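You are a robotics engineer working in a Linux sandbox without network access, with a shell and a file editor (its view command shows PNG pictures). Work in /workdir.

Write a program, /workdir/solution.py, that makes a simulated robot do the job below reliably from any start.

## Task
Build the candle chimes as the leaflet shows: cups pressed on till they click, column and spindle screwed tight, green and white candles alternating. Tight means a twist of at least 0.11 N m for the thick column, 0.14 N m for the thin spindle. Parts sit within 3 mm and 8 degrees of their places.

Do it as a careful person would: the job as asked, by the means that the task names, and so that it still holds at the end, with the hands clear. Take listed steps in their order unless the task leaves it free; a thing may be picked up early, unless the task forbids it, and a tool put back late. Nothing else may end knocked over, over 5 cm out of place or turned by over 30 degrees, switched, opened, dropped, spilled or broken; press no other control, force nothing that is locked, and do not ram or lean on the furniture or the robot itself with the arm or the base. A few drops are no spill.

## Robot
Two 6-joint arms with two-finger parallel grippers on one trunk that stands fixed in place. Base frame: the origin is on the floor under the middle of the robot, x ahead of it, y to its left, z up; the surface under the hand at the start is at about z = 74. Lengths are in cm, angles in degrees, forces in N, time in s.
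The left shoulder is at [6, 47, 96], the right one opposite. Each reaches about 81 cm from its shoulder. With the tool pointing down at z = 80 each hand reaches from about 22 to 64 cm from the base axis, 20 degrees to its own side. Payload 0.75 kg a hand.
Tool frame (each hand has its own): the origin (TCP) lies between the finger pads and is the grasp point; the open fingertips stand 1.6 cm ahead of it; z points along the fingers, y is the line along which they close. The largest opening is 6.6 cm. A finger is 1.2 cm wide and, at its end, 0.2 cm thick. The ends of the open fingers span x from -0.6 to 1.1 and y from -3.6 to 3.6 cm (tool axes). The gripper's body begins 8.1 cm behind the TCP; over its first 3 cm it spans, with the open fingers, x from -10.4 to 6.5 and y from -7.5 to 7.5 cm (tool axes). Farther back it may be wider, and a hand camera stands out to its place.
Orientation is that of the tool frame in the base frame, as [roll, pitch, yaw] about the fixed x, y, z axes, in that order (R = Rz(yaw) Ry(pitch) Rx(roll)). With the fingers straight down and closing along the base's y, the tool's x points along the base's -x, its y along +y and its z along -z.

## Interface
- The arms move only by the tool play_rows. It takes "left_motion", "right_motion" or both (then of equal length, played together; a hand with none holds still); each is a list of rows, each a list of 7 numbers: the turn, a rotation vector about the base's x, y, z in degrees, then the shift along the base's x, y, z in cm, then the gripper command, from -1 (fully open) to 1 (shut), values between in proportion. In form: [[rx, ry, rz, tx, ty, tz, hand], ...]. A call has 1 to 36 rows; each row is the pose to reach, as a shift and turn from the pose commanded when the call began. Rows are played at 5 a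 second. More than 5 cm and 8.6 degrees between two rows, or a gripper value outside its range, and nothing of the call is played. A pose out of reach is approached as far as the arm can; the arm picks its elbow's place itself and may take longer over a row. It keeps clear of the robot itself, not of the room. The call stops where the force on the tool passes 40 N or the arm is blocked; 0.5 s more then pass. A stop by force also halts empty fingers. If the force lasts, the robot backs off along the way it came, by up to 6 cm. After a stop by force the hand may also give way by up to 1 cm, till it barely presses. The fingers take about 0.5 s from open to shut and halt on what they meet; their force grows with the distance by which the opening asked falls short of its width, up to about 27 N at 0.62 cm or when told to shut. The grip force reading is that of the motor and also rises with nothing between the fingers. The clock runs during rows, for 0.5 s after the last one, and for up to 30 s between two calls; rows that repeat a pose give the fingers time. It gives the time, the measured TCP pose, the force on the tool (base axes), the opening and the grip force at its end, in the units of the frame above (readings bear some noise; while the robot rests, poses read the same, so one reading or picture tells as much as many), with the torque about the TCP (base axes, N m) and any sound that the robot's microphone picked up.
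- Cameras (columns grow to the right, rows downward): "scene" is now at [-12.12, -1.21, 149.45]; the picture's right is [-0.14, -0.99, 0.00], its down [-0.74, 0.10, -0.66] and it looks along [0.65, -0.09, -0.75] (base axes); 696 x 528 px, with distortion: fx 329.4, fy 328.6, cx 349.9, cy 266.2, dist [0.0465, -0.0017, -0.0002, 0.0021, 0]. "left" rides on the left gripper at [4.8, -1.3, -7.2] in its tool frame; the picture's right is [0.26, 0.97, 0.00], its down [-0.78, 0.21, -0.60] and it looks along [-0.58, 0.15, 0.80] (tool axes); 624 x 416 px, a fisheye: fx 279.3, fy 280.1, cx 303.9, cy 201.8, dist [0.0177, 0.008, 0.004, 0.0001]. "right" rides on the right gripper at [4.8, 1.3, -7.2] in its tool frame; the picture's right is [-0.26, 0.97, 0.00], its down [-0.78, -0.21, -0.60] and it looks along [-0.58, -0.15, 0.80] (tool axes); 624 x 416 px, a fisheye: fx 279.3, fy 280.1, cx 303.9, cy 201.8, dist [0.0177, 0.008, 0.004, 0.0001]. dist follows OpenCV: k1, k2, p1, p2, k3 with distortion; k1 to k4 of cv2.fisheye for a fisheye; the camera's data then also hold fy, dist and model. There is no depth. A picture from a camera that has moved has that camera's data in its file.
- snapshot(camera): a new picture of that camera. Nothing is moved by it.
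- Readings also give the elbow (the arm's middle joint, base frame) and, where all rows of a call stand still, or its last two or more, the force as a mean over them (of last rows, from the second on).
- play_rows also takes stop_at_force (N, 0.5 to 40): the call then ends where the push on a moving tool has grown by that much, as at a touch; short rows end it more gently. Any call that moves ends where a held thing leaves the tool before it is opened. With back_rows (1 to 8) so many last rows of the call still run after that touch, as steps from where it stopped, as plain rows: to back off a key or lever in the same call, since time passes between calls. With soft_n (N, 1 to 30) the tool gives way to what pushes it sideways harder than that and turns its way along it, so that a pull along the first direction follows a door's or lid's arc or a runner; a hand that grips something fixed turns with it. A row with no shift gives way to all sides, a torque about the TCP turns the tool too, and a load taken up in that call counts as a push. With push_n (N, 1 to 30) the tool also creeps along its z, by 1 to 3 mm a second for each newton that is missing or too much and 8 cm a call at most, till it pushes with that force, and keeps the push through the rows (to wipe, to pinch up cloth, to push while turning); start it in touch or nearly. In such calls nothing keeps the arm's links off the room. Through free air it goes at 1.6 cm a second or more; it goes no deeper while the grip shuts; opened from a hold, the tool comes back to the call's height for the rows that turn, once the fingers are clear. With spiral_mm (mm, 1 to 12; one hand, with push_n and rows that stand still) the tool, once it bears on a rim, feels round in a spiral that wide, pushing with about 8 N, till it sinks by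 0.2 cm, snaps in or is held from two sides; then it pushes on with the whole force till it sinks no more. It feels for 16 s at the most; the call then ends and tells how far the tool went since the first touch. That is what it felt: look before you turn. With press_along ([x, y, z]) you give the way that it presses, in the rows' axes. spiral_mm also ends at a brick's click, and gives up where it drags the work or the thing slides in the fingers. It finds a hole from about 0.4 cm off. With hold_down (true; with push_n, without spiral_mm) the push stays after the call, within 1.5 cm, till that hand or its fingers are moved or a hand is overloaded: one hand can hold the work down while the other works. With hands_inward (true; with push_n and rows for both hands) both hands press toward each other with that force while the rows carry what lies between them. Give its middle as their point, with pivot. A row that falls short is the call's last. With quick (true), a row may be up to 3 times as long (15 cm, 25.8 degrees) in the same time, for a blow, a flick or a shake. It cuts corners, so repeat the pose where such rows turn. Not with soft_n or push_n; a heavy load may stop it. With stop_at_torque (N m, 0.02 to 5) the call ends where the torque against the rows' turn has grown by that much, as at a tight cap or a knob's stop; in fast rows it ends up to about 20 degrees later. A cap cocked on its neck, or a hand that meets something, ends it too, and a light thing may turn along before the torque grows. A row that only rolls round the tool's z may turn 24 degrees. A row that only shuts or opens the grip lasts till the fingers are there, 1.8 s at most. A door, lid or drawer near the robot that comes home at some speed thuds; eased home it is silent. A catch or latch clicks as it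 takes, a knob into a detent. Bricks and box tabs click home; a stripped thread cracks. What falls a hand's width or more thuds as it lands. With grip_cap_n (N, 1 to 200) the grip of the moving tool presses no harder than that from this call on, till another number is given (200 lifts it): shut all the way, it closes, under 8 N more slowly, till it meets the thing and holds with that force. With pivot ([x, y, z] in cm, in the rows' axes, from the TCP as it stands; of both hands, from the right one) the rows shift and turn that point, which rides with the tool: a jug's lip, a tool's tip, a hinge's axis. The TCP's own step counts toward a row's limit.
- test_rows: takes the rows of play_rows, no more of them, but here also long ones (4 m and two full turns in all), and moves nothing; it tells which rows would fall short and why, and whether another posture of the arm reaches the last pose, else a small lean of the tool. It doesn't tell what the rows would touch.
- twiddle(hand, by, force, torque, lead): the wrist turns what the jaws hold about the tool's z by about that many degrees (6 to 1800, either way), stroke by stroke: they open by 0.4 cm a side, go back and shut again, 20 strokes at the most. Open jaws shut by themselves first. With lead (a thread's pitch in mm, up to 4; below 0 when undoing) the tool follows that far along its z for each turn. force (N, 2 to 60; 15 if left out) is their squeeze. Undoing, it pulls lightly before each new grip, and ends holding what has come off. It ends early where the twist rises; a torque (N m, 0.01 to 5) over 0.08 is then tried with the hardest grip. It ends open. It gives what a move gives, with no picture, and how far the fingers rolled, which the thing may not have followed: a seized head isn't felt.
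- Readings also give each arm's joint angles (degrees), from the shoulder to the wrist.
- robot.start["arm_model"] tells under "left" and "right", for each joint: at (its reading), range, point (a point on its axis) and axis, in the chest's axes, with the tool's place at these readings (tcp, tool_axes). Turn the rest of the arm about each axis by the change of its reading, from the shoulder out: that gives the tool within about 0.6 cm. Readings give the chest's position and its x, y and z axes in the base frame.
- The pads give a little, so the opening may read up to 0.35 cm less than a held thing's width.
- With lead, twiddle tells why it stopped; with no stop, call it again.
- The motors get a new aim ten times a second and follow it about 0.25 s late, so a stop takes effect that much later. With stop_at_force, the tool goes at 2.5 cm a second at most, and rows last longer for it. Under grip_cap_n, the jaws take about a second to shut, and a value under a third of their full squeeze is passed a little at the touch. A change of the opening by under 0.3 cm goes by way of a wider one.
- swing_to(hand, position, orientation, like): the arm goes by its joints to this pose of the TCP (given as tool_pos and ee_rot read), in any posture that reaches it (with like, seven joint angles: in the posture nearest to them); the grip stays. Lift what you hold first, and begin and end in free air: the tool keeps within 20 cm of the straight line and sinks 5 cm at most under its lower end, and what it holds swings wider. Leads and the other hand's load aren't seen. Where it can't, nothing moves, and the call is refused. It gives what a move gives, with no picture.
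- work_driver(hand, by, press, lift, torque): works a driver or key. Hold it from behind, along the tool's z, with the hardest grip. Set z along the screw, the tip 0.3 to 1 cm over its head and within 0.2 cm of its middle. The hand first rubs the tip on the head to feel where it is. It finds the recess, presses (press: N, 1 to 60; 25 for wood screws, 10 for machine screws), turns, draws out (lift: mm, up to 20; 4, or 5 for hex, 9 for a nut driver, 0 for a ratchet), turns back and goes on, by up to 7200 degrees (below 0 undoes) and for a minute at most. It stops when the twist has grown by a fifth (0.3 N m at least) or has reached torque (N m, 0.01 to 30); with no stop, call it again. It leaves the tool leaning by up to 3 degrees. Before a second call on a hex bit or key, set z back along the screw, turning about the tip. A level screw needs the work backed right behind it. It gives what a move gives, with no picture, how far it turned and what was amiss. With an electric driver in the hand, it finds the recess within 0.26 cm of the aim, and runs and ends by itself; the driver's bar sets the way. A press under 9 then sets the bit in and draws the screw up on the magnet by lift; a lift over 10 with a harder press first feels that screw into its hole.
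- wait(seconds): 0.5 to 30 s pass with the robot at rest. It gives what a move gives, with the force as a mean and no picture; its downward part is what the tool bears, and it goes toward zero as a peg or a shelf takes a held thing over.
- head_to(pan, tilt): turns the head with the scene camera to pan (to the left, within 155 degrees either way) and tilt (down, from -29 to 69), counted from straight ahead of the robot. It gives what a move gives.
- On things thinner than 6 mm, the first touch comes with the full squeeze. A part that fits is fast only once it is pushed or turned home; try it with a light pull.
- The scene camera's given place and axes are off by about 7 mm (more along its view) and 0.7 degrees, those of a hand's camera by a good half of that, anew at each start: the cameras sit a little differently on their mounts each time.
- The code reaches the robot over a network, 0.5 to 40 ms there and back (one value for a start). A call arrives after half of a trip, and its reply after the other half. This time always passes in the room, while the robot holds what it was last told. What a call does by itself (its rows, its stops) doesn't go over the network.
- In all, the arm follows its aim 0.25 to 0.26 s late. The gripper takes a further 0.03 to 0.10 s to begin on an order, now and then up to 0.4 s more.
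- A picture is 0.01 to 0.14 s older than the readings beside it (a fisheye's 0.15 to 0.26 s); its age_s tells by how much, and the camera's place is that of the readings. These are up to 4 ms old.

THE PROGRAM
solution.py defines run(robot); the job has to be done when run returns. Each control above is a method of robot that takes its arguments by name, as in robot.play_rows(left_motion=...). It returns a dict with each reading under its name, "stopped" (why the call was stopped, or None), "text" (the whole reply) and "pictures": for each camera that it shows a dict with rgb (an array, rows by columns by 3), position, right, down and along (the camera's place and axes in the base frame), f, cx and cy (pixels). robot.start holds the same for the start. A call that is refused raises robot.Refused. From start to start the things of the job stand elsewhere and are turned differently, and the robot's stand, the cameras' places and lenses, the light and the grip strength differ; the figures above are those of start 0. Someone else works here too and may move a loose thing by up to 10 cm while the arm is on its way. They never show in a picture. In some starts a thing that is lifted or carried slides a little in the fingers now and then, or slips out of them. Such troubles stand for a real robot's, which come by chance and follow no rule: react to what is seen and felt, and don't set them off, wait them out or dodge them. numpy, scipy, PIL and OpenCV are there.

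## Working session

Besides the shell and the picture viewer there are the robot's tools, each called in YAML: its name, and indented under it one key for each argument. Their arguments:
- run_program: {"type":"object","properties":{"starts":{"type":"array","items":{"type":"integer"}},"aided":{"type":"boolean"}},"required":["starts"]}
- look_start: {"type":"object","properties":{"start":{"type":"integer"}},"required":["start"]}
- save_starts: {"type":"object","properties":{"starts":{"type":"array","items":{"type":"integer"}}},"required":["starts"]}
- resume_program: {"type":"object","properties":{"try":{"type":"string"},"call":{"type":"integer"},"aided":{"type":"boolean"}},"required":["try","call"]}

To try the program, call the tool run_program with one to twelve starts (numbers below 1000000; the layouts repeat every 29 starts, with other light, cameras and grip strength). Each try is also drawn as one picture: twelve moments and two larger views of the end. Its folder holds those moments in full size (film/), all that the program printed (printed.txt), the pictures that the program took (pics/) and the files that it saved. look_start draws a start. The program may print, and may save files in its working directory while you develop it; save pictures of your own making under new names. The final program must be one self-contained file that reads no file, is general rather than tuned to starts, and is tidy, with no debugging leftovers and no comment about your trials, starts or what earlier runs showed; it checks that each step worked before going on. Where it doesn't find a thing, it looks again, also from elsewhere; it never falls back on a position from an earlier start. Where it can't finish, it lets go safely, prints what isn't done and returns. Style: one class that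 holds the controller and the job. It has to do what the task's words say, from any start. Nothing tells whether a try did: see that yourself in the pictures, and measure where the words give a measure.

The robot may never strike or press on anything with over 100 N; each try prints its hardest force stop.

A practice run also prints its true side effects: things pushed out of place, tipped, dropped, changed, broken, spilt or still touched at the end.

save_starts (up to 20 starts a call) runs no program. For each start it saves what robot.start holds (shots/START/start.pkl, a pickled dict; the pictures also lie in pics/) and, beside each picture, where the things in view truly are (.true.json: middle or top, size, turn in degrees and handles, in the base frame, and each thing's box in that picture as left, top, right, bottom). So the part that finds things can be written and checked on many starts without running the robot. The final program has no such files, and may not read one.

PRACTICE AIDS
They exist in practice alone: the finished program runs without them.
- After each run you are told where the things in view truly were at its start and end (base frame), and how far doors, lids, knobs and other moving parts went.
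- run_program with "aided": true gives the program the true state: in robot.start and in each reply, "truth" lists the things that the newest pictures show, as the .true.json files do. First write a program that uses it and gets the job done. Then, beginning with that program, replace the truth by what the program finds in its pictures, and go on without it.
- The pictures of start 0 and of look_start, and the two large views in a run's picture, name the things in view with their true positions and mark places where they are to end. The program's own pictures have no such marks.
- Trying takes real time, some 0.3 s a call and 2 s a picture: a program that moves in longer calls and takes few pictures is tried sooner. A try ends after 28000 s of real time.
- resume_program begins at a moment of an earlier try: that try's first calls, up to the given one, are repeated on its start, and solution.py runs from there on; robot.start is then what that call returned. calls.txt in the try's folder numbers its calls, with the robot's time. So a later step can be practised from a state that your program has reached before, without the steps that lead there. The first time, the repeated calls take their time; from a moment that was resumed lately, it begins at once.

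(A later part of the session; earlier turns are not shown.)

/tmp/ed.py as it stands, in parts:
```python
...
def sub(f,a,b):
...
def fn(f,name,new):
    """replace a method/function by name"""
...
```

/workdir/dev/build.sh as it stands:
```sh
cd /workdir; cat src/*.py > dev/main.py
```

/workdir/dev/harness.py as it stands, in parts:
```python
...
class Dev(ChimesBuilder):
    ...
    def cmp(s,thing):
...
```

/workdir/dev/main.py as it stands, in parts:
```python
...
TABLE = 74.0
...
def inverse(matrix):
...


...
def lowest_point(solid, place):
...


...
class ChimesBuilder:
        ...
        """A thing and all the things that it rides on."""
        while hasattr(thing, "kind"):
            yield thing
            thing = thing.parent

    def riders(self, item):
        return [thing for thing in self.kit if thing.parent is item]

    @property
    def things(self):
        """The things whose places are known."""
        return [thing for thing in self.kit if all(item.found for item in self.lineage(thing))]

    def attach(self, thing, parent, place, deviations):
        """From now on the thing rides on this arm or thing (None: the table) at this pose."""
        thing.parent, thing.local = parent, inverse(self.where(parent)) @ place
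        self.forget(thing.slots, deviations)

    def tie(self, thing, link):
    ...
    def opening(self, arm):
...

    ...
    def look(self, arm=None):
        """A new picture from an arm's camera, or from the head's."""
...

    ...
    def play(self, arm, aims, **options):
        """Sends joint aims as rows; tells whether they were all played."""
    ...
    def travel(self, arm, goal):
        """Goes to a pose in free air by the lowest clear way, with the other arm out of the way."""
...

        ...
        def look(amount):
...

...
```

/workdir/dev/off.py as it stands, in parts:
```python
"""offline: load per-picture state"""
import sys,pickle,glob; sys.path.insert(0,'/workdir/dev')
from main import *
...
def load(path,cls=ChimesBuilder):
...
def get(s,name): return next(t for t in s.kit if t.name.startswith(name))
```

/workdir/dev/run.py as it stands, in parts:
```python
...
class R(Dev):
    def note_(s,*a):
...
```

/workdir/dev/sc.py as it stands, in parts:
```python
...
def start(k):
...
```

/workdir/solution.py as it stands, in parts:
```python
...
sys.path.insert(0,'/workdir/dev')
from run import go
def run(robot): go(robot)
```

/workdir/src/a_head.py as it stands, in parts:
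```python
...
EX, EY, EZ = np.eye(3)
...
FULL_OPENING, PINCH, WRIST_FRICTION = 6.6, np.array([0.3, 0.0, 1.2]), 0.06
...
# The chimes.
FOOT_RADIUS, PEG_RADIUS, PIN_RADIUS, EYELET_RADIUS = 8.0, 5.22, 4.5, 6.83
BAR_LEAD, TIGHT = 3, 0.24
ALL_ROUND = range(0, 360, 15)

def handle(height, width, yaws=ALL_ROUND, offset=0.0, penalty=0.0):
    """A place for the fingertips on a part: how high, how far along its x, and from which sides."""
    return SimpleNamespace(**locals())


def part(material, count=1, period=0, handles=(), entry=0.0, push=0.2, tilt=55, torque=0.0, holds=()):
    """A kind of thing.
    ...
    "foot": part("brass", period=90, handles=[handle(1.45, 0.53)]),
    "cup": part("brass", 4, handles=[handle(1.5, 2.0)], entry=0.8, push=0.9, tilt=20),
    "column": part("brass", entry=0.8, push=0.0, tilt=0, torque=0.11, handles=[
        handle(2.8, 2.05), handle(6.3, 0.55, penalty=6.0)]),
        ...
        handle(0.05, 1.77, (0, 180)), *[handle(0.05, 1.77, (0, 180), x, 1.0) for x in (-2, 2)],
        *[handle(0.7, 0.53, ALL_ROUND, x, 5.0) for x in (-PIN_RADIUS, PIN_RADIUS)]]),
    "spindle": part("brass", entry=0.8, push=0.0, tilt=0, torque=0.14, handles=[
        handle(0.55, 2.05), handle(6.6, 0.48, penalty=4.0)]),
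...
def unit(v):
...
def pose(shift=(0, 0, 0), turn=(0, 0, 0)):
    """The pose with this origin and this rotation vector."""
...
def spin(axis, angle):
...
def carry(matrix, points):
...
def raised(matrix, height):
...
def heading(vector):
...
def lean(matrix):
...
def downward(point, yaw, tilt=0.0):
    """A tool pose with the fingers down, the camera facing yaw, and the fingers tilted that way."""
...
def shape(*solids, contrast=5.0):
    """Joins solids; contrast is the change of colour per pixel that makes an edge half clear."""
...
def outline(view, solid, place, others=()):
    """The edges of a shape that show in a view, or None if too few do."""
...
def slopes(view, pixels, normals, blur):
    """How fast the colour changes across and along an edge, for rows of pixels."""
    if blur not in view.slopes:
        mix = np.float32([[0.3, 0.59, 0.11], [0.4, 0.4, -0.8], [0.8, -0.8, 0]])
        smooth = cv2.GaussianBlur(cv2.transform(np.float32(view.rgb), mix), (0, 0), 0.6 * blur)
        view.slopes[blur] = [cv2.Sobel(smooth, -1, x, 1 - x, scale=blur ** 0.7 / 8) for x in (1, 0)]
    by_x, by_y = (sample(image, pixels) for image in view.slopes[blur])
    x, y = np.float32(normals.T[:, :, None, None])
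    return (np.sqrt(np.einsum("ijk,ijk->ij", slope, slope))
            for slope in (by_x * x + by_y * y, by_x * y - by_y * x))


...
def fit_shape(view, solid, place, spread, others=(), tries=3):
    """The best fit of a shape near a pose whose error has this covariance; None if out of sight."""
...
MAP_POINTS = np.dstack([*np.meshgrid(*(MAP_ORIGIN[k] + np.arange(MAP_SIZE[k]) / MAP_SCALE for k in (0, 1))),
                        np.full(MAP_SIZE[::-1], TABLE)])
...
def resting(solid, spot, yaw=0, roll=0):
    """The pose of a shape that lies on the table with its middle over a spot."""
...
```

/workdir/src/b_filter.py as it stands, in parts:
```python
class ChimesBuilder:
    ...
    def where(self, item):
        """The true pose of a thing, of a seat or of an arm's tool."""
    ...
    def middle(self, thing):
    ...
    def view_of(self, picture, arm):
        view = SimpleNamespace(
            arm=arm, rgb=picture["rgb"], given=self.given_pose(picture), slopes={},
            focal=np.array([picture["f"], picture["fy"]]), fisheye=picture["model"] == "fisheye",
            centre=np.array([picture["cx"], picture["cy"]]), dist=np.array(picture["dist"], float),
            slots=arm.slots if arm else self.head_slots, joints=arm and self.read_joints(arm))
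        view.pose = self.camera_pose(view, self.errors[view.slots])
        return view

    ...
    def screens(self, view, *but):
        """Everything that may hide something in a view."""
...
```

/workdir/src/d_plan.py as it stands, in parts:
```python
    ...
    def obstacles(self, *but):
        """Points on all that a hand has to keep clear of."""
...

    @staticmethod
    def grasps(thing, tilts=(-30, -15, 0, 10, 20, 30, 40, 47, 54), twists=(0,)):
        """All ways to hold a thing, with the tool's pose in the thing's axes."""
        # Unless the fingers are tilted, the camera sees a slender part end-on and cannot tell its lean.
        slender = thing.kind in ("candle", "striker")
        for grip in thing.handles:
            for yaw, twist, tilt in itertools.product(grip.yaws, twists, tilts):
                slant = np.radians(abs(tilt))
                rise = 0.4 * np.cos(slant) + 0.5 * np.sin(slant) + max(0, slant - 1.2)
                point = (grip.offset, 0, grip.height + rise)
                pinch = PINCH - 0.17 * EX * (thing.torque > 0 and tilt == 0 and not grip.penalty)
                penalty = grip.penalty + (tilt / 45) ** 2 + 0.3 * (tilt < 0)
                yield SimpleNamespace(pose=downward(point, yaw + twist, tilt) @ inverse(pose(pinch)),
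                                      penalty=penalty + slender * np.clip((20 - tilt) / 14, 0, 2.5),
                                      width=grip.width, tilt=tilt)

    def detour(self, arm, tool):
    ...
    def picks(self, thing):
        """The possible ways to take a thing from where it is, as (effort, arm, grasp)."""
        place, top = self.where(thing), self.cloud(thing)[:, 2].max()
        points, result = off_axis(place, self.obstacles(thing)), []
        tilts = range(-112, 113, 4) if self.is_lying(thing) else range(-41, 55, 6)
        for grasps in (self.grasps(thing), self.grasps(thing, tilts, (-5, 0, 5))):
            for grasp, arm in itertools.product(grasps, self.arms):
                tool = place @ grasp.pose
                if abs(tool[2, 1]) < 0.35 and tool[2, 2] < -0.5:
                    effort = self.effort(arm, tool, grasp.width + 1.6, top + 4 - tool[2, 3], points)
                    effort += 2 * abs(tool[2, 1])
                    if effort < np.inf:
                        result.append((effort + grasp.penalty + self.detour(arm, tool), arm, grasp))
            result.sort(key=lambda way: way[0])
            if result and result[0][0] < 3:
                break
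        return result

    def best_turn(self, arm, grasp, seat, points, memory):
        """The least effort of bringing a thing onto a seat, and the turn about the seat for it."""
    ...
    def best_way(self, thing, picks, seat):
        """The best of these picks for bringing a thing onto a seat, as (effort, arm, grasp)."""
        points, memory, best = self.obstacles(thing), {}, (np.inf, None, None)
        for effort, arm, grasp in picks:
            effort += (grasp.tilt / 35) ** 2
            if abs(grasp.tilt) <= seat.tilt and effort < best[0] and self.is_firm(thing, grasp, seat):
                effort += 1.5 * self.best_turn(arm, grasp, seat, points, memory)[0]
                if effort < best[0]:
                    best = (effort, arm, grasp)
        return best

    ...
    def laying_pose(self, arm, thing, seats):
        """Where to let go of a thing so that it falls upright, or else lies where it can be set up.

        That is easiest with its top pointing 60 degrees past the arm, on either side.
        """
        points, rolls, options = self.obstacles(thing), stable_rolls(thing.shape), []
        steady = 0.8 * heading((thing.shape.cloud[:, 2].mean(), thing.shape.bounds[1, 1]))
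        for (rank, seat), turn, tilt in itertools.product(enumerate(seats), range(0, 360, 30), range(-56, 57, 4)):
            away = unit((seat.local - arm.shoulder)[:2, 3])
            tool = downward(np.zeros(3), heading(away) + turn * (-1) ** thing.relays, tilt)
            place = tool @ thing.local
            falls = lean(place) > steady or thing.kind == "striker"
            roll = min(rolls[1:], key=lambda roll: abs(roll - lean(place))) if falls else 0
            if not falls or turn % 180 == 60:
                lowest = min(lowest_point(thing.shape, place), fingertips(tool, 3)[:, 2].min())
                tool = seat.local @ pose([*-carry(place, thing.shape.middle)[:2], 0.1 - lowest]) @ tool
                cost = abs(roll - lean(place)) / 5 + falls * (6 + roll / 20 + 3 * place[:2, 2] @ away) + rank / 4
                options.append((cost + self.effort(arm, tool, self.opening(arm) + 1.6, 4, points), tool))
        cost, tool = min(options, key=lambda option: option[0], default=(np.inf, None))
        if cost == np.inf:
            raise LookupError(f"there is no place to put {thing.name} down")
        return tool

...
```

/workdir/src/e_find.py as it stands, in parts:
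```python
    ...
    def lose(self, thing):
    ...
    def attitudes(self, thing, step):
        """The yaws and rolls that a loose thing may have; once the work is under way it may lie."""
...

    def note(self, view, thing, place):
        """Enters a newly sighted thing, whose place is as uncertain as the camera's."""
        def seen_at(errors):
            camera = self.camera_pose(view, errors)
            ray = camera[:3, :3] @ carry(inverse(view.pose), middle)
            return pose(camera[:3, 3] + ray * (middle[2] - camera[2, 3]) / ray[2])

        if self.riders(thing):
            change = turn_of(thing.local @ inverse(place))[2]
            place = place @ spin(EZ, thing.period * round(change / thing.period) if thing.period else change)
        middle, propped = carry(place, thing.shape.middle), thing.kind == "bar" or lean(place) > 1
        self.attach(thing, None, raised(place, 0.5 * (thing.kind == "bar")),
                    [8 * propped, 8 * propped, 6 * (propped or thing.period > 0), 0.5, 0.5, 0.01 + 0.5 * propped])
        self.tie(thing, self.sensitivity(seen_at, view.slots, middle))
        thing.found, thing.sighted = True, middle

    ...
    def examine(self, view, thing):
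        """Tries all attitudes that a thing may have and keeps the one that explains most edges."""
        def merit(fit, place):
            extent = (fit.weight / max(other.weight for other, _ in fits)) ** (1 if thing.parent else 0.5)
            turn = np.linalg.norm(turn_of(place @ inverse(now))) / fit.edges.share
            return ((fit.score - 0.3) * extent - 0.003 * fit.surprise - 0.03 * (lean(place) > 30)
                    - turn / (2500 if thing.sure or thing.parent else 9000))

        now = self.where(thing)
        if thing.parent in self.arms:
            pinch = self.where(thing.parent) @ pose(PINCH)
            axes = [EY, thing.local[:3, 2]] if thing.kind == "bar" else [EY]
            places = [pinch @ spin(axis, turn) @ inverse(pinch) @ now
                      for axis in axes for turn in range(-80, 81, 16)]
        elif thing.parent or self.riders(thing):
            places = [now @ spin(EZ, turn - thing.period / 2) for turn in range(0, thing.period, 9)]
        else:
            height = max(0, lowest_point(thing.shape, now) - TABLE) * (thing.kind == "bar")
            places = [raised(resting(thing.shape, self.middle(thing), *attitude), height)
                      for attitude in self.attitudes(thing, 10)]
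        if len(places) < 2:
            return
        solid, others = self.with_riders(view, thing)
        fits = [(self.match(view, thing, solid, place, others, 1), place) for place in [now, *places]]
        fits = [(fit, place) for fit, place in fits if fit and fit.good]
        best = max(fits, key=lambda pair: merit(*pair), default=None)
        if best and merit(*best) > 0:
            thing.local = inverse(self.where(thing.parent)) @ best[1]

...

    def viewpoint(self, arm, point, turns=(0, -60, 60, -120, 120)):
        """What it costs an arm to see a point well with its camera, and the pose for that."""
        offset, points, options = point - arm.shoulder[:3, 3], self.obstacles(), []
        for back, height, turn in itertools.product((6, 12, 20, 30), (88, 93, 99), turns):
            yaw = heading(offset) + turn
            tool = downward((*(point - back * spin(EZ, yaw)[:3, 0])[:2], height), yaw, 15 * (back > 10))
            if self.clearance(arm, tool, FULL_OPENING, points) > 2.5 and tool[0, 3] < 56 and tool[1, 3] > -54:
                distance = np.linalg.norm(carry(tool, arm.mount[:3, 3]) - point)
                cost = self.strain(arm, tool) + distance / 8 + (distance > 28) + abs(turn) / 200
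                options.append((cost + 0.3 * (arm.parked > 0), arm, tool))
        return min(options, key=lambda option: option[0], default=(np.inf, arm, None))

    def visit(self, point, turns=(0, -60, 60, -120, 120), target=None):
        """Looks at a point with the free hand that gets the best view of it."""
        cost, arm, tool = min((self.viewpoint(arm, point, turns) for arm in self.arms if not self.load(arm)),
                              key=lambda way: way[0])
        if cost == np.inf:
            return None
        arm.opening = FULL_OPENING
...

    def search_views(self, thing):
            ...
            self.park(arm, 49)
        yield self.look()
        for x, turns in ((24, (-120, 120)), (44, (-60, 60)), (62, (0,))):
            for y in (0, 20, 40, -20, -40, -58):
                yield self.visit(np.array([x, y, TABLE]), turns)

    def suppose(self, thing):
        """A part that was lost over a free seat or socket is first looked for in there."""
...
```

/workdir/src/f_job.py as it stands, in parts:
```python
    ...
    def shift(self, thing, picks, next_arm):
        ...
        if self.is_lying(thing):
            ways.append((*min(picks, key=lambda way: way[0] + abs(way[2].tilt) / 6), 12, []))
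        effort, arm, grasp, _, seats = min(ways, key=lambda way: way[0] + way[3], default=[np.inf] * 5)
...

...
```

View /workdir/m.png

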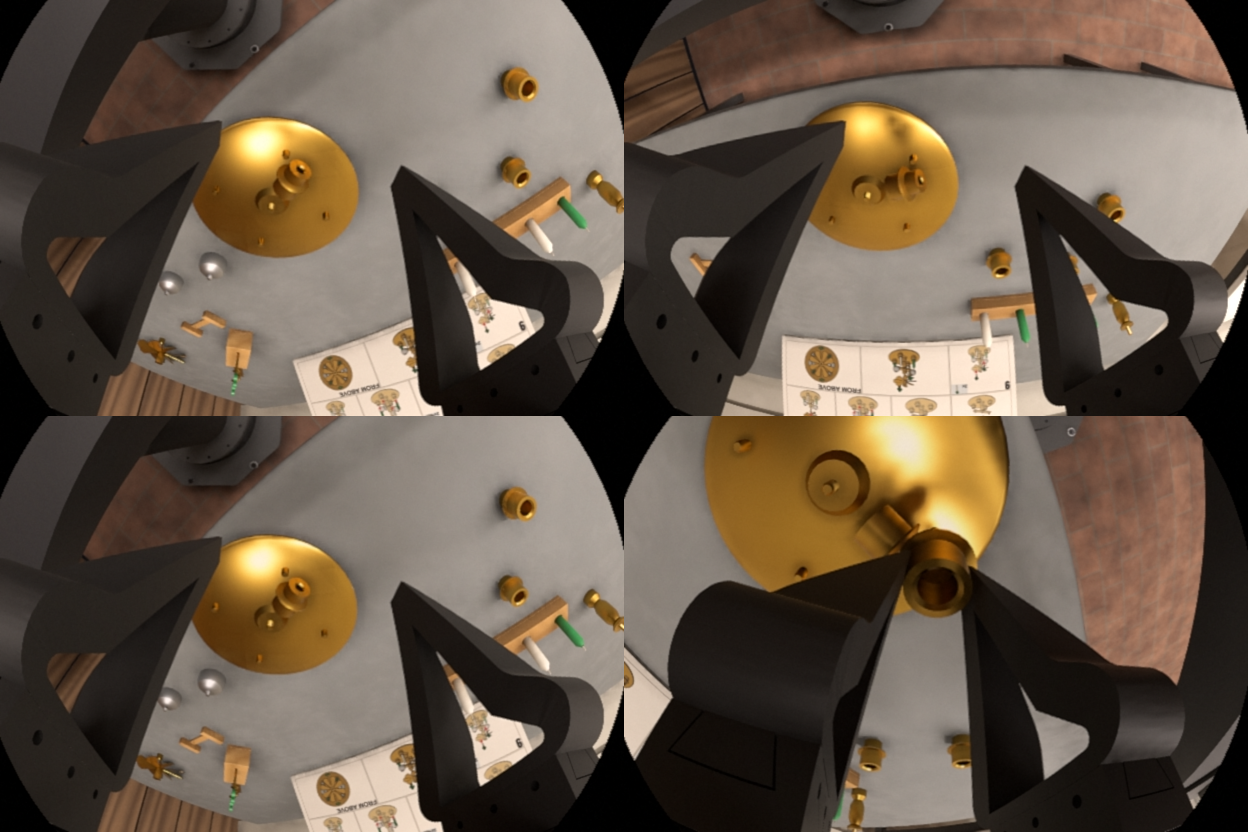

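```bash
cd /workdir; cp -r src dev/src_041; cat dev/ed.py; cat > /tmp/e.py <<'E'
import sys; sys.path.insert(0,'/workdir/dev')
from ed import *
sub('a_head.py','''def handle(height, width, yaws=ALL_ROUND, offset=0.0, penalty=0.0):
    """A place for the fingertips on a part: how high, how far along its x, and from which sides."""
''','''def handle(height, width, yaws=ALL_ROUND, offset=0.0, penalty=0.0, roll=0):
    """A place for the fingertips on a part: how high, how far along its x, and from which sides.

    One with a roll serves when the part has tumbled over by so much about its x axis.
    """
''')
sub('a_head.py','''    "cup": part("brass", 4, handles=[handle(1.5, 2.0)], entry=0.8, push=0.9, tilt=20),
''','''    "cup": part("brass", 4, entry=0.8, push=0.9, tilt=20, handles=[
        handle(1.5, 2.0), handle(1.9, 2.8, penalty=4.0, roll=180)]),
''')
sub('a_head.py','''        *[handle(0.7, 0.53, ALL_ROUND, x, 5.0) for x in (-PIN_RADIUS, PIN_RADIUS)]]),
''','''        *[handle(0.7, 0.53, ALL_ROUND, x, 5.0) for x in (-PIN_RADIUS, PIN_RADIUS)],
        *[handle(0.29, 0.55, (0, 180), x, roll=roll) for x in (-1, 1) for roll in (-90, 90)]]),
''')
sub('a_head.py','FOOT_RADIUS, PEG_RADIUS, PIN_RADIUS, EYELET_RADIUS = 8.0, 5.22, 4.5, 6.83','FOOT_RADIUS, FOOT_TOP, PEG_RADIUS, PIN_RADIUS, EYELET_RADIUS = 8.0, 0.78, 5.22, 4.5, 6.83')
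fn('d_plan.py','grasps','''    def grasps(thing, tilts=(-30, -15, 0, 10, 20, 30, 40, 47, 54), twists=(0,)):
        """All ways to hold a thing, with the tool's pose in the thing's axes."""
        # Unless the fingers are tilted, the camera sees a slender part end-on and cannot tell its lean.
        slender = thing.kind in ("candle", "striker")
        for grip in thing.handles:
            frame = pose((grip.offset, 0, grip.height), EX * grip.roll)
            for yaw, twist, tilt in itertools.product(grip.yaws, twists, tilts):
                slant = np.radians(abs(tilt))
                rise = 0.4 * np.cos(slant) + 0.5 * np.sin(slant) + max(0, slant - 1.2)
                pinch = PINCH - 0.17 * EX * (thing.torque > 0 and tilt == 0 and not grip.penalty)
                tool = frame @ downward(EZ * rise, yaw + twist, tilt) @ pose(-pinch)
                penalty = grip.penalty + (tilt / 45) ** 2 + 0.3 * (tilt < 0)
                yield SimpleNamespace(pose=tool, width=grip.width, tilt=round(180 - lean(tool)),
                                      penalty=penalty + slender * np.clip((20 - tilt) / 14, 0, 2.5))
''')
sub('d_plan.py','if abs(tool[2, 1]) < 0.35 and','if abs(tool[2, 1]) < (0.56 if thing.kind == "bar" else 0.35) and')
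sub('d_plan.py','if abs(grasp.tilt) <= seat.tilt','if grasp.tilt <= seat.tilt')
sub('f_job.py','abs(way[2].tilt) / 6','way[2].tilt / 6')
sub('d_plan.py','''        for (rank, seat), turn, tilt in itertools.product(enumerate(seats), range(0, 360, 30), range(-56, 57, 4)):
            away = unit((seat.local - arm.shoulder)[:2, 3])
            tool = downward(np.zeros(3), heading(away) + turn * (-1) ** thing.relays, tilt)
''','''        axis = EX if abs(thing.local[1, 2]) > 0.7 else EY
        for (rank, seat), turn, tilt in itertools.product(enumerate(seats), range(0, 360, 30), range(-56, 57, 4)):
            away = unit((seat.local - arm.shoulder)[:2, 3])
            tool = downward(np.zeros(3), heading(away) + turn * (-1) ** thing.relays) @ spin(axis, tilt)
''')
sub('e_find.py','''    def note(self, view, thing, place):''','''    def is_over_foot(self, point):
        return np.linalg.norm(point[:2] - self.middle(self.foot)[:2]) < FOOT_RADIUS

    def rummage(self, view, thing):
        """Looks for a lost part on the foot, where only edges that nothing else explains give it away."""
        others, unexplained = self.screens(view), np.ones(view.rgb.shape, np.float32)
        for item in self.things:
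            edges = outline(view, item.shape, self.where(item), self.screens(view, item))
            for pixel, normal in zip(edges.pixels, edges.normals) if edges else ():
                ends = np.int32(pixel + np.outer([-4, 4], normal[::-1] * [1, -1]) + 0.5)
                cv2.polylines(unexplained, [ends], False, 0, 3)
        view = SimpleNamespace(**{**vars(view), "slopes": {}, "mask": unexplained})
        spread = np.diag([5, 5, 7, 0.6, 0.6, 0.1]) ** 2
        spots = filter(self.is_over_foot, MAP_POINTS[::10, ::10].reshape(-1, 3))
        fits = [fit_shape(view, thing.shape, raised(resting(thing.shape, spot, *attitude), FOOT_TOP), spread, others, 1)
                for spot, attitude in itertools.product(spots, self.attitudes(thing, 24))]
        return sorted(filter(None, fits), key=lambda fit: -(fit.score - 0.15) * fit.edges.share ** 0.5)

    def note(self, view, thing, place):''')
sub('a_head.py','view.slopes[blur] = [cv2.Sobel(smooth, -1, x, 1 - x, scale=blur ** 0.7 / 8) for x in (1, 0)]','view.slopes[blur] = [cv2.Sobel(smooth, -1, x, 1 - x, scale=blur ** 0.7 / 8) * view.mask for x in (1, 0)]')
sub('b_filter.py','slopes={},','slopes={}, mask=1,')
E
python3 /tmp/e.py; sh dev/build.sh; grep -n -B2 -A3 "def grasps" src/d_plan.py; cat > /tmp/a.py <<'E'
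import sys,time; sys.path.insert(0,'/workdir/dev')
from off import *
for run,n,name in (('041_start53',69,'cup 3'),('041_start53',71,'cup 3'),('041_start53',53,'cup 3')):
    s,v,t=load(f'/workdir/runs/{run}/ov/{n:04d}.pkl'); th=get(s,name); s.lose(th)
    t0=time.time(); F=s.rummage(v,th); print(run,n,'%.0fs'%(time.time()-t0),len(F))
    for f in F[:8]: print('  %.2f %.2f'%(f.score,f.edges.share),carry(f.pose,th.shape.middle),'%.0f %.0f'%(lean(f.pose),heading(f.pose[:2,2])))
E
OMP_NUM_THREADS=1 python3 /tmp/a.py
```

```text
import re,sys
def sub(f,a,b):
    p='/workdir/src/'+f; s=open(p).read()
    assert s.count(a)==1,(f,s.count(a),a[:60]); open(p,'w').write(s.replace(a,b))
def fn(f,name,new):
    """replace a method/function by name"""
    p='/workdir/src/'+f; s=open(p).read()
    m=re.search(r'^( *)(@\w+\n *)?def '+name+r'\(.*?(?=^\1(?:def |@|# ----)|^\S|\Z)',s[:],re.S|re.M)
    i=re.search(r'^( *)(@\w+\n *)?def '+name+r'\(',s,re.M); ind=i.group(1)
    rest=s[i.end():]; e=re.search(r'\n\n+(?='+ind+r'(def |@|# ----)|\S)',rest)
    end=i.end()+(e.start() if e else len(rest.rstrip('\n')))
    open(p,'w').write(s[:i.start()]+new.strip('\n')+s[end:])
36-        return strain + (max(0, 1.4 - gap) / 0.6) ** 2 if gap > 0.15 else np.inf
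37-
38:    def grasps(thing, tilts=(-30, -15, 0, 10, 20, 30, 40, 47, 54), twists=(0,)):
39-        """All ways to hold a thing, with the tool's pose in the thing's axes."""
40-        # Unless the fingers are tilted, the camera sees a slender part end-on and cannot tell its lean.
41-        slender = thing.kind in ("candle", "striker")
041_start53 69 20s 963
  0.45 1.00 [33.83  8.65 76.15] 105 -72
  0.45 1.00 [33.84  8.65 76.14] 105 -70
  0.43 1.00 [33.85  8.63 76.12] 105 -72
  0.39 1.00 [33.89  8.55 76.09] 70 101
  0.37 0.96 [33.59  9.13 76.13] 175 93
  0.35 0.96 [33.57  9.14 76.15] 176 96
  0.33 1.00 [33.08  9.26 76.19] 66 9
  0.33 0.99 [33.03  9.12 76.22] 65 27
041_start53 71 26s 870
  0.37 1.00 [34.01  8.53 76.17] 103 -69
  0.35 1.00 [34.    8.55 76.18] 104 -69
  0.32 1.00 [31.05 10.01 76.15] 105 126
  0.30 1.00 [34.11  8.55 76.16] 105 83
  0.28 0.95 [28.6   6.35 76.17] 178 87
  0.26 0.95 [28.68  6.3  76.2 ] 1 -116
  0.26 0.98 [28.67  6.26 76.18] 1 144
  0.25 0.98 [33.16  9.04 76.15] 67 6
041_start53 53 29s 779
  0.14 1.00 [42.4   6.18 76.27] 65 -41
  0.12 0.41 [30.91  0.23 76.3 ] 62 -5
  0.12 1.00 [39.03  6.55 76.32] 98 -79
  0.12 1.00 [38.23  8.82 76.14] 104 125
  0.07 0.17 [30.62  0.67 76.25] 64 -26
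  0.00 0.05 [31.47 11.94 76.19] 66 174
  0.12 1.00 [42.81  6.08 76.28] 102 27
  0.09 0.34 [30.97  0.59 76.25] 102 -49
```

```bash
cd /workdir; cat > /tmp/e.py <<'E'
import sys; sys.path.insert(0,'/workdir/dev')
from ed import *
sub('d_plan.py','''    def grasps(thing''','''    @staticmethod
    def grasps(thing''')
sub('e_find.py','''        return sorted(filter(None, fits), key=lambda fit: -(fit.score - 0.15) * fit.edges.share ** 0.5)
''','''        merit, place = max((((fit.score - 0.15) * fit.edges.share ** 0.5, fit.pose) for fit in fits if fit),
                           key=lambda pair: pair[0], default=(0, None))
        if merit > 0.18:
            self.note(view, thing, place)
''')
sub('e_find.py','''            height = max(0, lowest_point(thing.shape, now) - TABLE) * (thing.kind == "bar")
''','''            height = max(FOOT_TOP * self.lies_on_foot(thing),
                         (lowest_point(thing.shape, now) - TABLE) * (thing.kind == "bar"))
''')
sub('e_find.py','''    def rummage(self''','''    def lies_on_foot(self, thing):
        return thing in self.kit[1:] and not thing.parent and self.is_over_foot(self.middle(thing))

    def rummage(self''')
sub('e_find.py','''        yield self.look()
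''','''        yield self.look()
        for turn in (0, -70, 70) if self.surveyed and thing.entry else ():
            if view := self.visit(self.middle(self.foot), (turn,), self.foot):
                self.rummage(view, thing)
                yield view
''')
sub('e_find.py','''    def viewpoint(self, arm, point, turns=(0, -60, 60, -120, 120)):''','''    def viewpoint(self, arm, point, turns, heights=(88, 93, 99)):''')
sub('e_find.py','''(6, 12, 20, 30), (88, 93, 99), turns)''','''(6, 12, 20, 30), heights, turns)''')
sub('e_find.py','''        cost, arm, tool = min((self.viewpoint(arm, point, turns) for arm in self.arms if not self.load(arm)),
                              key=lambda way: way[0])
''','''        heights = (84, 88, 93, 99) if target and self.surveyed else (88, 93, 99)
        cost, arm, tool = min((self.viewpoint(arm, point, turns, heights)
                               for arm in self.arms if not self.load(arm)), key=lambda way: way[0])
''')
E
python3 /tmp/e.py; sh dev/build.sh; cat > dev/drop2.py <<'E'
from run import *
import run
class Drop(R):
    kinds=('cup','column','spindle','candle','striker','bell','bar','wheel')
    def rummage(s,v,t):
        t0=time.process_time(); super().rummage(v,t); s.note_('rummage %.0fs'%(time.process_time()-t0),t.found,s.cmp(t))
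    def lower(s,arm,t,seat):
        d=s.__dict__.setdefault('dropped',[]); rng=np.random.default_rng(s.robot.n)
        if t.kind in s.kinds and d.count(t.kind)<(2 if t.kind=='cup' else 1) and seat.parent:
            g=SimpleNamespace(pose=inverse(t.local),width=s.opening(arm)); e,turn=s.best_turn(arm,g,seat,s.obstacles(t),{})
            if e<np.inf:
                d.append(t.kind); goal=s.where(seat)@pose(EZ*(seat.entry+2.5+rng.uniform(0,3)),EZ*turn)@g.pose
                w=unit((s.where(arm)-goal)[:3,3]*[1,1,0]); goal=pose(w*rng.uniform(0,5))@goal
                s.travel(arm,goal)
                arm.opening=g.width+1.2; s.play(arm,[arm.aim]*2); s.rise(arm,4); s.grip(arm,0); print('NODROP')
        return super().lower(arm,t,seat)
def go(robot,ck=None,**k): run.go(robot,ck,limit=3500,cls=Drop,**k)
E
sed -i 's/from run import go/from drop2 import go/' solution.py; grep -n "SimpleNamespace.__eq__\|in self.arms\|in self.kit\[" src/*.py | wc -l
```

```text
18
```

```bash
cd /workdir; sed -i 's/return thing in self.kit\[1:\] and not thing.parent/return thing is not self.foot and not thing.parent/' src/e_find.py; sh dev/build.sh; python3 - <<'E'
p='/workdir/dev/drop2.py'; s=open(p).read()
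s=s.replace("    kinds=('cup','column','spindle','candle','striker','bell','bar','wheel')\n","""    @property
    def kinds(s): return [('cup','column','bell','striker'),('cup','bar','candle','wheel'),('spindle','candle','striker'),('bell','candle','striker','wheel')][int(round(s.robot.start['left_tool_pos'][0]*100))%4]
""")
open(p,'w').write(s)
E
grep -n "start" dev/harness.py | head; export OMP_NUM_THREADS=1; timeout 400 python3 dev/mock.py 5 | cut -c1-100
```

```text
13:    def __init__(s,r): s.r=r; s.start=r.start; s.Refused=r.Refused; s.n=0; s.truth=r.start.get('truth'); s.calls=[]; s.loud=True; s.limit=1e9
19:            e=[l for l in r['text'].split('\n') if not l.startswith(('time','left_','right_','chest','head','left joints','right joints','truth','taken','stops so far'))]
The chimes are built.
5 35s sim 753 calls 509 {'park': 91, 'cross': 244, 'line': 105, 'settle': 69, 'grip': 58, 'rise': 71
```

run_program:
  starts: [60,61,62,63,64,65,66,67]
  aided: true

```text
start 60: the program ran to its end; ended at 1197 s after 533 calls; force stops 0; side effects: none; picture: runs/042_start60/film.png
truly, at the start (base frame, cm): chimes foot middle [38.1, -11.7, 75.1], turned 110.0 degrees; green chime candle middle [43.5, 17.1, 77.6], turned -98.0 degrees; white chime candle middle [42.8, 12.2, 77.6], turned -98.0 degrees; green chime candle middle [42.1, 7.2, 77.6], turned -98.0 degrees; white chime candle middle [41.5, 2.3, 77.6], turned -98.0 degrees; bell bar middle [35.0, -27.6, 76.0], turned -20.0 degrees; bell middle [51.6, -17.6, 75.3], turned -87.0 degrees; bell middle [51.6, -27.0, 75.3], turned 103.0 degrees; fan wheel middle [46.9, -53.2, 75.7], turned 133.0 degrees; clover striker middle [45.6, -27.8, 79.0], turned -91.0 degrees; clover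 striker middle [45.4, -33.9, 79.0], turned -91.0 degrees; candle cup middle [33.0, 14.3, 75.4], turned -130.0 degrees; candle cup middle [22.9, 5.3, 75.4], turned -133.0 degrees; candle cup middle [21.2, -4.8, 75.4], turned -110.0 degrees; candle cup middle [51.5, 8.0, 75.4], turned -64.0 degrees; thick column middle [58.1, 23.5, 77.8], turned 0.0 degrees
truly, at the end (base frame, cm): chimes foot middle [30.6, 0.6, 75.1], turned 110.0 degrees; green chime candle middle [43.5, 17.1, 77.6], turned -97.0 degrees; white chime candle middle [42.9, 12.2, 77.6], turned -97.0 degrees; green chime candle middle [42.3, 7.2, 77.6], turned -97.0 degrees; white chime candle middle [41.7, 2.2, 77.6], turned -97.0 degrees; bell bar middle [30.6, 0.6, 82.5], turned 114.0 degrees; bell middle [39.8, 9.3, 75.1], turned 38.0 degrees; bell middle [28.7, 4.7, 83.6], turned -143.0 degrees; fan wheel middle [46.9, -53.2, 75.7], turned 133.0 degrees; clover striker middle [45.6, -27.8, 79.0], turned -91.0 degrees; clover striker middle [45.4, -33.9, 79.0], turned -91.0 degrees; candle cup middle [28.4, -4.2, 76.2], turned -107.0 degrees; candle cup middle [25.8, 2.8, 76.2], turned -119.0 degrees; thick column middle [30.6, 0.6, 79.2], turned -162.0 degrees; thin spindle middle [30.6, 0.6, 86.5], turned -55.0 degrees; bar rest middle [31.6, -30.2, 74.6], turned -107.0 degrees
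94 cup 2 has left the fingers.
131 cup 2 has left the fingers.
253 column 1 has left the fingers.
487 bell 2 has left the fingers.
530 Cannot go on: no hand can bring bell 2 to its seat.
533 Not done: bell 2, candle 1, candle 2, candle 3, candle 4, wheel 1, str
525:bell 533:clear_hands [0.28, 0.25] cpu 358

start 61: the program ran to its end; ended at 1363 s after 627 calls; force stops 0; side effects: none; picture: runs/042_start61/film.png
truly, at the start (base frame, cm): chimes foot middle [48.6, -13.2, 75.1], turned 98.0 degrees; green chime candle middle [55.5, 19.4, 77.6], turned -104.0 degrees; white chime candle middle [54.4, 14.6, 77.6], turned -104.0 degrees; green chime candle middle [53.2, 9.7, 77.6], turned -104.0 degrees; white chime candle middle [52.0, 4.9, 77.6], turned -104.0 degrees; bell bar middle [32.1, -4.1, 74.9], turned -16.0 degrees; bell middle [33.3, -41.4, 75.3], turned -126.0 degrees; bell middle [46.3, -42.8, 75.3], turned -77.0 degrees; fan wheel middle [41.4, -62.6, 75.7], turned -142.0 degrees; clover striker middle [58.9, -32.4, 79.0], turned -106.0 degrees; clover striker middle [57.2, -38.2, 79.0], turned -106.0 degrees; candle cup middle [34.7, -12.7, 75.4], turned -113.0 degrees; candle cup middle [61.7, -9.9, 75.4], turned -163.0 degrees; candle cup middle [36.3, 12.2, 75.4], turned 113.0 degrees; candle cup middle [31.0, 22.5, 75.4], turned -160.0 degrees; thick column middle [50.7, 34.3, 77.8], turned 103.0 degrees
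truly, at the end (base frame, cm): chimes foot middle [33.2, 0.6, 75.1], turned 98.0 degrees; green chime candle middle [28.9, 3.8, 79.2], turned -7.0 degrees; white chime candle middle [36.4, 4.7, 79.2], turned 68.0 degrees; white chime candle middle [29.9, -3.5, 79.2], turned -51.0 degrees; bell bar middle [33.1, 0.5, 82.5], turned -79.0 degrees; bell middle [34.0, -4.0, 83.6], turned 93.0 degrees; bell middle [32.3, 5.0, 83.6], turned -170.0 degrees; fan wheel middle [35.9, -1.3, 84.6], turned 59.0 degrees; clover striker middle [58.9, -32.4, 79.0], turned -106.0 degrees; clover striker middle [57.2, -38.2, 79.0], turned -106.0 degrees; candle cup middle [30.0, -3.6, 76.2], turned -107.0 degrees; candle cup middle [29.0, 3.8, 76.2], turned 179.0 degrees; thick column middle [33.2, 0.6, 79.2], turned -146.0 degrees; thin spindle middle [33.2, 0.6, 86.5], turned 105.0 degrees; bar rest middle [45.0, -32.0, 74.6], turned -90.0 degrees; striker block middle [58.0, -35.3, 75.7], turned -106.0 degrees
352 bell 2 has left the fingers.
370 bell 2 is not where it was.
444 candle 2 has left the fingers.
544 wheel 1 has left the fingers.
624 Cannot go on: wheel 1 is nowhere to be seen.
627 Not done: wheel 1, striker 1, striker 2.
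528:candle 627:clear_hands [0.35, 0.31] cpu 355

start 62: the program ran to its end; ended at 1526 s after 620 calls; force stops 0; side effects: none; picture: runs/042_start62/film.png
truly, at the start (base frame, cm): chimes foot middle [40.5, -6.4, 75.1], turned -117.0 degrees; green chime candle middle [44.5, 24.9, 77.6], turned -92.0 degrees; white chime candle middle [44.3, 19.9, 77.6], turned -92.0 degrees; green chime candle middle [44.2, 14.9, 77.6], turned -92.0 degrees; white chime candle middle [44.1, 9.9, 77.6], turned -92.0 degrees; bell bar middle [58.0, -37.5, 74.9], turned -152.0 degrees; bell middle [31.3, -23.3, 75.3], turned 131.0 degrees; bell middle [25.4, -9.6, 75.3], turned 129.0 degrees; fan wheel middle [43.1, -48.0, 75.7], turned -174.0 degrees; clover striker middle [49.9, -22.8, 79.0], turned -57.0 degrees; clover striker middle [53.1, -28.0, 79.0], turned -57.0 degrees; candle cup middle [36.1, 29.3, 75.4], turned -106.0 degrees; candle cup middle [28.8, 15.8, 75.4], turned 3.0 degrees; candle cup middle [58.6, -5.7, 75.4], turned 57.0 degrees; candle cup middle [52.2, 16.5, 75.4], turned -13.0 degrees; thick column middle [25.1, 0.7, 77.8], turned 102.0 degrees
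truly, at the end (base frame, cm): chimes foot middle [30.8, 2.0, 75.1], turned -122.0 degrees; green chime candle middle [44.5, 24.9, 77.6], turned -92.0 degrees; white chime candle middle [44.3, 19.9, 77.6], turned -92.0 degrees; green chime candle middle [44.2, 14.9, 77.6], turned -92.0 degrees; white chime candle middle [44.1, 9.9, 77.6], turned -92.0 degrees; bell bar middle [30.8, 2.0, 82.5], turned -29.0 degrees; bell middle [34.7, -0.2, 83.6], turned -154.0 degrees; bell middle [32.5, -2.6, 79.0], turned 100.0 degrees; fan wheel middle [43.1, -48.0, 75.7], turned -174.0 degrees; clover striker middle [49.9, -22.8, 79.0], turned -57.0 degrees; clover striker middle [53.1, -28.0, 79.0], turned -57.0 degrees; candle cup middle [29.6, 7.1, 76.2], turned -130.0 degrees; candle cup middle [32.0, -3.1, 76.2], turned -14.0 degrees; candle cup middle [35.9, 3.2, 76.2], turned 142.0 degrees; candle cup middle [25.7, 0.8, 76.2], turned -100.0 degrees; thick column middle [30.8, 2.0, 79.2], turned -27.0 degrees
356 bell 1 has left the fingers.
496 bell 1 is not where it was.
516 bell 1 is not where it was.
617 Cannot go on: bell 1 is nowhere to be seen.
620 Not done: bell 1, candle 1, candle 2, candle 3, candle 4, wheel 1, str
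490:bell 620:clear_hands [0.3, 0.28] cpu 400

start 63: the program ran to its end; ended at 852 s after 263 calls; force stops 0; side effects: none; picture: runs/042_start63/film.png
truly, at the start (base frame, cm): chimes foot middle [56.6, -8.0, 75.1], turned 6.0 degrees; green chime candle middle [59.2, 24.0, 77.6], turned -67.0 degrees; white chime candle middle [61.2, 19.4, 77.6], turned -67.0 degrees; green chime candle middle [63.2, 14.8, 77.6], turned -67.0 degrees; white chime candle middle [65.2, 10.2, 77.6], turned -67.0 degrees; bell bar middle [44.0, -21.1, 75.8], turned -78.0 degrees; bell middle [29.4, -18.1, 75.3], turned 15.0 degrees; bell middle [42.6, -4.3, 75.3], turned 88.0 degrees; fan wheel middle [50.1, -45.9, 75.7], turned 60.0 degrees; clover striker middle [63.6, -21.3, 79.0], turned -107.0 degrees; clover striker middle [61.8, -27.2, 79.0], turned -107.0 degrees; candle cup middle [35.7, 17.0, 75.4], turned 129.0 degrees; candle cup middle [38.5, 26.0, 75.4], turned -13.0 degrees; candle cup middle [34.6, -24.2, 75.4], turned -18.0 degrees; candle cup middle [53.9, 33.7, 75.4], turned 15.0 degrees; thick column middle [29.4, 27.2, 77.8], turned 154.0 degrees
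truly, at the end (base frame, cm): chimes foot middle [34.3, 1.2, 75.1], turned 4.0 degrees; green chime candle middle [59.2, 24.0, 77.6], turned -67.0 degrees; white chime candle middle [61.2, 19.4, 77.6], turned -67.0 degrees; green chime candle middle [63.2, 14.8, 77.6], turned -67.0 degrees; white chime candle middle [65.2, 10.2, 77.6], turned -67.0 degrees; bell bar middle [44.0, -21.1, 75.8], turned -78.0 degrees; bell middle [29.4, -18.1, 75.3], turned 15.0 degrees; bell middle [54.0, -24.0, 75.3], turned -2.0 degrees; fan wheel middle [50.1, -45.9, 75.7], turned 60.0 degrees; clover striker middle [63.6, -21.3, 79.0], turned -107.0 degrees; clover striker middle [61.8, -27.2, 79.0], turned -107.0 degrees; candle cup middle [38.2, -2.2, 76.2], turned 56.0 degrees; candle cup middle [30.9, -2.8, 76.2], turned -4.0 degrees; candle cup middle [30.3, 4.6, 76.2], turned -36.0 degrees; thick column middle [29.4, 27.2, 77.8], turned 154.0 degrees; thin spindle middle [45.2, 17.7, 78.3], turned -117.0 degrees
84 cup 3 has left the fingers.
100 cup 3 has left the fingers.
120 cup 3 is not where it was.
260 Cannot go on: no hand can bring cup 3 to its seat.
263 Not done: cup 3, column 1, bar 1, spindle 1, bell 1, bell 2, candle 1,
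220:cup 263:clear_hands [] cpu 384

start 64: the program ran to its end; ended at 671 s after 313 calls; force stops 0; side effects: none; picture: runs/042_start64/film.png
truly, at the start (base frame, cm): chimes foot middle [41.1, -3.5, 75.1], turned 180.0 degrees; green chime candle middle [55.3, 25.2, 77.6], turned -88.0 degrees; white chime candle middle [55.4, 20.2, 77.6], turned -88.0 degrees; green chime candle middle [55.6, 15.2, 77.6], turned -88.0 degrees; white chime candle middle [55.7, 10.2, 77.6], turned -88.0 degrees; bell bar middle [41.6, -19.5, 76.1], turned 107.0 degrees; bell middle [60.1, -35.2, 75.3], turned 142.0 degrees; bell middle [34.5, -36.1, 75.3], turned -123.0 degrees; fan wheel middle [48.4, -54.1, 75.7], turned 22.0 degrees; clover striker middle [49.8, -26.2, 79.0], turned -73.0 degrees; clover striker middle [51.4, -32.1, 79.0], turned -73.0 degrees; candle cup middle [40.6, -31.0, 75.4], turned 169.0 degrees; candle cup middle [47.1, 15.8, 75.4], turned -36.0 degrees; candle cup middle [65.5, 9.4, 75.4], turned -61.0 degrees; candle cup middle [54.1, 0.6, 75.4], turned 71.0 degrees; thick column middle [37.5, 16.2, 77.8], turned 89.0 degrees
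truly, at the end (base frame, cm): chimes foot middle [35.6, -4.1, 75.1], turned -179.0 degrees; green chime candle middle [55.3, 25.2, 77.6], turned -88.0 degrees; white chime candle middle [55.4, 20.2, 77.6], turned -88.0 degrees; green chime candle middle [55.6, 15.2, 77.6], turned -88.0 degrees; white chime candle middle [55.7, 10.2, 77.6], turned -88.0 degrees; bell bar middle [41.6, -19.5, 76.1], turned 107.0 degrees; bell middle [60.1, -35.2, 75.3], turned 142.0 degrees; bell middle [34.5, -36.1, 75.3], turned -123.0 degrees; fan wheel middle [48.4, -54.1, 75.7], turned 22.0 degrees; clover striker middle [49.8, -26.2, 79.0], turned -73.0 degrees; clover striker middle [51.4, -32.1, 79.0], turned -73.0 degrees; candle cup middle [39.2, -0.4, 76.2], turned 105.0 degrees; candle cup middle [39.3, -7.8, 76.2], turned -46.0 degrees; candle cup middle [31.8, -0.5, 76.2], turned -126.0 degrees; candle cup middle [31.9, -7.9, 76.2], turned -137.0 degrees; thick column middle [35.6, -4.1, 79.2], turned -26.0 degrees
165 spindle 1 is not where it was.
253 foot 1 is not where it was.
310 Cannot go on: foot 1 is nowhere to be seen.
313 Not done: column 1, bar 1, spindle 1, bell 1, bell 2, candle 1, candle
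198:prepare 313:clear_hands [] cpu 98

start 65: the program ran to its end; ended at 1346 s after 701 calls; force stops 0; side effects: none; picture: runs/042_start65/film.png
truly, at the start (base frame, cm): chimes foot middle [37.2, 5.0, 75.1], turned -83.0 degrees; green chime candle middle [57.7, 30.4, 77.6], turned -84.0 degrees; white chime candle middle [58.2, 25.4, 77.6], turned -84.0 degrees; green chime candle middle [58.7, 20.5, 77.6], turned -84.0 degrees; white chime candle middle [59.2, 15.5, 77.6], turned -84.0 degrees; bell bar middle [59.5, 1.9, 74.9], turned 69.0 degrees; bell middle [33.6, -34.0, 75.3], turned -4.0 degrees; bell middle [52.3, -2.0, 75.3], turned -123.0 degrees; fan wheel middle [47.0, -31.3, 75.7], turned 156.0 degrees; clover striker middle [47.0, -12.0, 79.0], turned -89.0 degrees; clover striker middle [47.0, -18.1, 79.0], turned -89.0 degrees; candle cup middle [49.9, 10.7, 75.4], turned 101.0 degrees; candle cup middle [29.1, 45.0, 75.4], turned 172.0 degrees; candle cup middle [42.8, 19.5, 75.4], turned -132.0 degrees; candle cup middle [41.3, 46.9, 75.4], turned -10.0 degrees; thick column middle [34.4, 41.6, 77.8], turned 10.0 degrees
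truly, at the end (base frame, cm): chimes foot middle [32.4, 0.6, 75.1], turned -92.0 degrees; green chime candle middle [35.9, -3.3, 79.2], turned 147.0 degrees; white chime candle middle [28.5, -3.0, 79.2], turned -70.0 degrees; green chime candle middle [28.8, 4.4, 79.2], turned -18.0 degrees; white chime candle middle [36.2, 4.1, 79.2], turned -165.0 degrees; bell bar middle [32.4, 0.5, 82.5], turned 90.0 degrees; bell middle [32.5, -4.0, 83.6], turned -21.0 degrees; bell middle [32.5, 5.0, 83.6], turned 162.0 degrees; fan wheel middle [42.7, -7.1, 75.8], turned -85.0 degrees; clover striker middle [47.1, -12.1, 79.0], turned -84.0 degrees; clover striker middle [47.0, -18.1, 79.0], turned -89.0 degrees; candle cup middle [36.2, 4.1, 76.2], turned -19.0 degrees; candle cup middle [35.9, -3.3, 76.2], turned 5.0 degrees; candle cup middle [28.8, 4.4, 76.2], turned -160.0 degrees; candle cup middle [28.5, -3.0, 76.2], turned -86.0 degrees; thick column middle [32.4, 0.6, 79.2], turned 99.0 degrees
51 cup 4 has left the fingers.
88 cup 4 has left the fingers.
103 cup 4 has left the fingers.
143 cup 4 has left the fingers.
310 bar 1 has shifted.
698 Cannot go on: no hand can bring wheel 1 to its seat.
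701 Not done: wheel 1, striker 1, striker 2.
675:candle 701:clear_hands [0.27, 0.35] cpu 342

start 66: the program ran to its end; ended at 1511 s after 672 calls; force stops 0; side effects: chime bell1 on the floor; picture: runs/042_start66/film.png
truly, at the start (base frame, cm): chimes foot middle [43.6, -18.9, 75.1], turned -2.0 degrees; green chime candle middle [52.6, 20.0, 77.6], turned -62.0 degrees; white chime candle middle [55.0, 15.6, 77.6], turned -62.0 degrees; green chime candle middle [57.4, 11.2, 77.6], turned -62.0 degrees; white chime candle middle [59.7, 6.8, 77.6], turned -62.0 degrees; bell bar middle [35.1, -53.8, 74.9], turned -140.0 degrees; bell middle [36.7, -34.9, 75.3], turned 87.0 degrees; bell middle [29.2, -25.0, 75.3], turned 96.0 degrees; fan wheel middle [62.6, -57.7, 75.7], turned -95.0 degrees; clover striker middle [61.8, -34.9, 79.0], turned -117.0 degrees; clover striker middle [59.0, -40.3, 79.0], turned -117.0 degrees; candle cup middle [56.4, -16.0, 75.4], turned 78.0 degrees; candle cup middle [37.5, 22.4, 75.4], turned 77.0 degrees; candle cup middle [56.4, -24.1, 75.4], turned -139.0 degrees; candle cup middle [31.6, -5.5, 75.4], turned -59.0 degrees; thick column middle [39.2, -2.3, 77.8], turned 63.0 degrees
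truly, at the end (base frame, cm): chimes foot middle [32.6, 2.1, 75.1], turned -11.0 degrees; green chime candle middle [52.6, 20.0, 77.6], turned -62.0 degrees; white chime candle middle [55.0, 15.6, 77.6], turned -62.0 degrees; green chime candle middle [57.4, 11.2, 77.6], turned -62.0 degrees; white chime candle middle [59.7, 6.8, 77.6], turned -62.0 degrees; bell bar middle [32.5, 2.0, 82.5], turned 82.0 degrees; bell middle [33.2, 6.4, 83.6], turned 125.0 degrees; fan wheel middle [62.6, -57.7, 75.7], turned -95.0 degrees; clover striker middle [61.8, -34.9, 79.0], turned -117.0 degrees; clover striker middle [59.0, -40.3, 79.0], turned -117.0 degrees; candle cup middle [36.9, 5.1, 76.2], turned 101.0 degrees; candle cup middle [35.6, -2.2, 76.2], turned 130.0 degrees; candle cup middle [28.3, -0.8, 76.2], turned -122.0 degrees; candle cup middle [29.7, 6.4, 76.2], turned 178.0 degrees; thick column middle [32.6, 2.1, 79.2], turned -62.0 degrees; thin spindle middle [32.6, 2.1, 86.5], turned 118.0 degrees
95 cup 2 is not where it was.
114 cup 1 has left the fingers.
137 cup 1 has left the fingers.
239 column 1 has left the fingers.
260 column 1 has shifted.
669 Cannot go on: no hand can bring bell 2 to its seat.
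672 Not done: bell 2, candle 1, candle 2, candle 3, candle 4, wheel 1, str
650:bell 672:clear_hands [0.32, 0.42] cpu 427

start 67: the program ran to its end; ended at 1424 s after 662 calls; force stops 0; side effects: none; picture: runs/042_start67/film.png
truly, at the start (base frame, cm): chimes foot middle [46.4, -7.4, 75.1], turned 83.0 degrees; green chime candle middle [60.2, 29.9, 77.6], turned -122.0 degrees; white chime candle middle [57.6, 25.7, 77.6], turned -122.0 degrees; green chime candle middle [54.9, 21.4, 77.6], turned -122.0 degrees; white chime candle middle [52.3, 17.1, 77.6], turned -122.0 degrees; bell bar middle [66.4, -40.6, 74.9], turned 63.0 degrees; bell middle [59.5, -11.4, 75.3], turned 73.0 degrees; bell middle [33.4, -31.1, 75.3], turned 7.0 degrees; fan wheel middle [47.7, -44.7, 75.7], turned -123.0 degrees; clover striker middle [57.2, -20.4, 79.0], turned -99.0 degrees; clover striker middle [56.2, -26.4, 79.0], turned -99.0 degrees; candle cup middle [41.0, 35.4, 75.4], turned -4.0 degrees; candle cup middle [52.0, 6.1, 75.4], turned -31.0 degrees; candle cup middle [33.9, -4.0, 75.4], turned 159.0 degrees; candle cup middle [53.2, 39.5, 75.4], turned 25.0 degrees; thick column middle [42.9, 15.1, 77.8], turned -98.0 degrees
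truly, at the end (base frame, cm): chimes foot middle [37.6, 5.5, 75.1], turned 78.0 degrees; green chime candle middle [34.8, 9.9, 79.2], turned -177.0 degrees; white chime candle middle [42.0, 8.3, 79.2], turned 3.0 degrees; white chime candle middle [33.2, 2.6, 79.2], turned -43.0 degrees; bell bar middle [37.6, 5.4, 82.5], turned 80.0 degrees; bell middle [36.8, 1.0, 83.6], turned 142.0 degrees; bell middle [38.4, 9.8, 83.6], turned -34.0 degrees; fan wheel middle [39.4, -2.1, 78.7], turned -25.0 degrees; clover striker middle [57.2, -20.4, 79.0], turned -99.0 degrees; clover striker middle [56.2, -26.4, 79.0], turned -99.0 degrees; candle cup middle [33.2, 2.6, 76.2], turned 147.0 degrees; candle cup middle [34.8, 9.9, 76.2], turned -17.0 degrees; thick column middle [37.6, 5.5, 79.2], turned -29.0 degrees; thin spindle middle [37.6, 5.5, 86.5], turned 28.0 degrees; bar rest middle [50.0, -27.0, 74.6], turned -90.0 degrees; striker block middle [56.6, -23.3, 75.7], turned -99.0 degrees
360 bell 2 has left the fingers.
451 candle 3 has left the fingers.
573 wheel 1 has left the fingers.
582 wheel 1 is not where it was.
659 Cannot go on: wheel 1 is nowhere to be seen.
662 Not done: wheel 1, striker 1, striker 2.
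560:candle 662:clear_hands [0.35, 0.27] cpu 355
```

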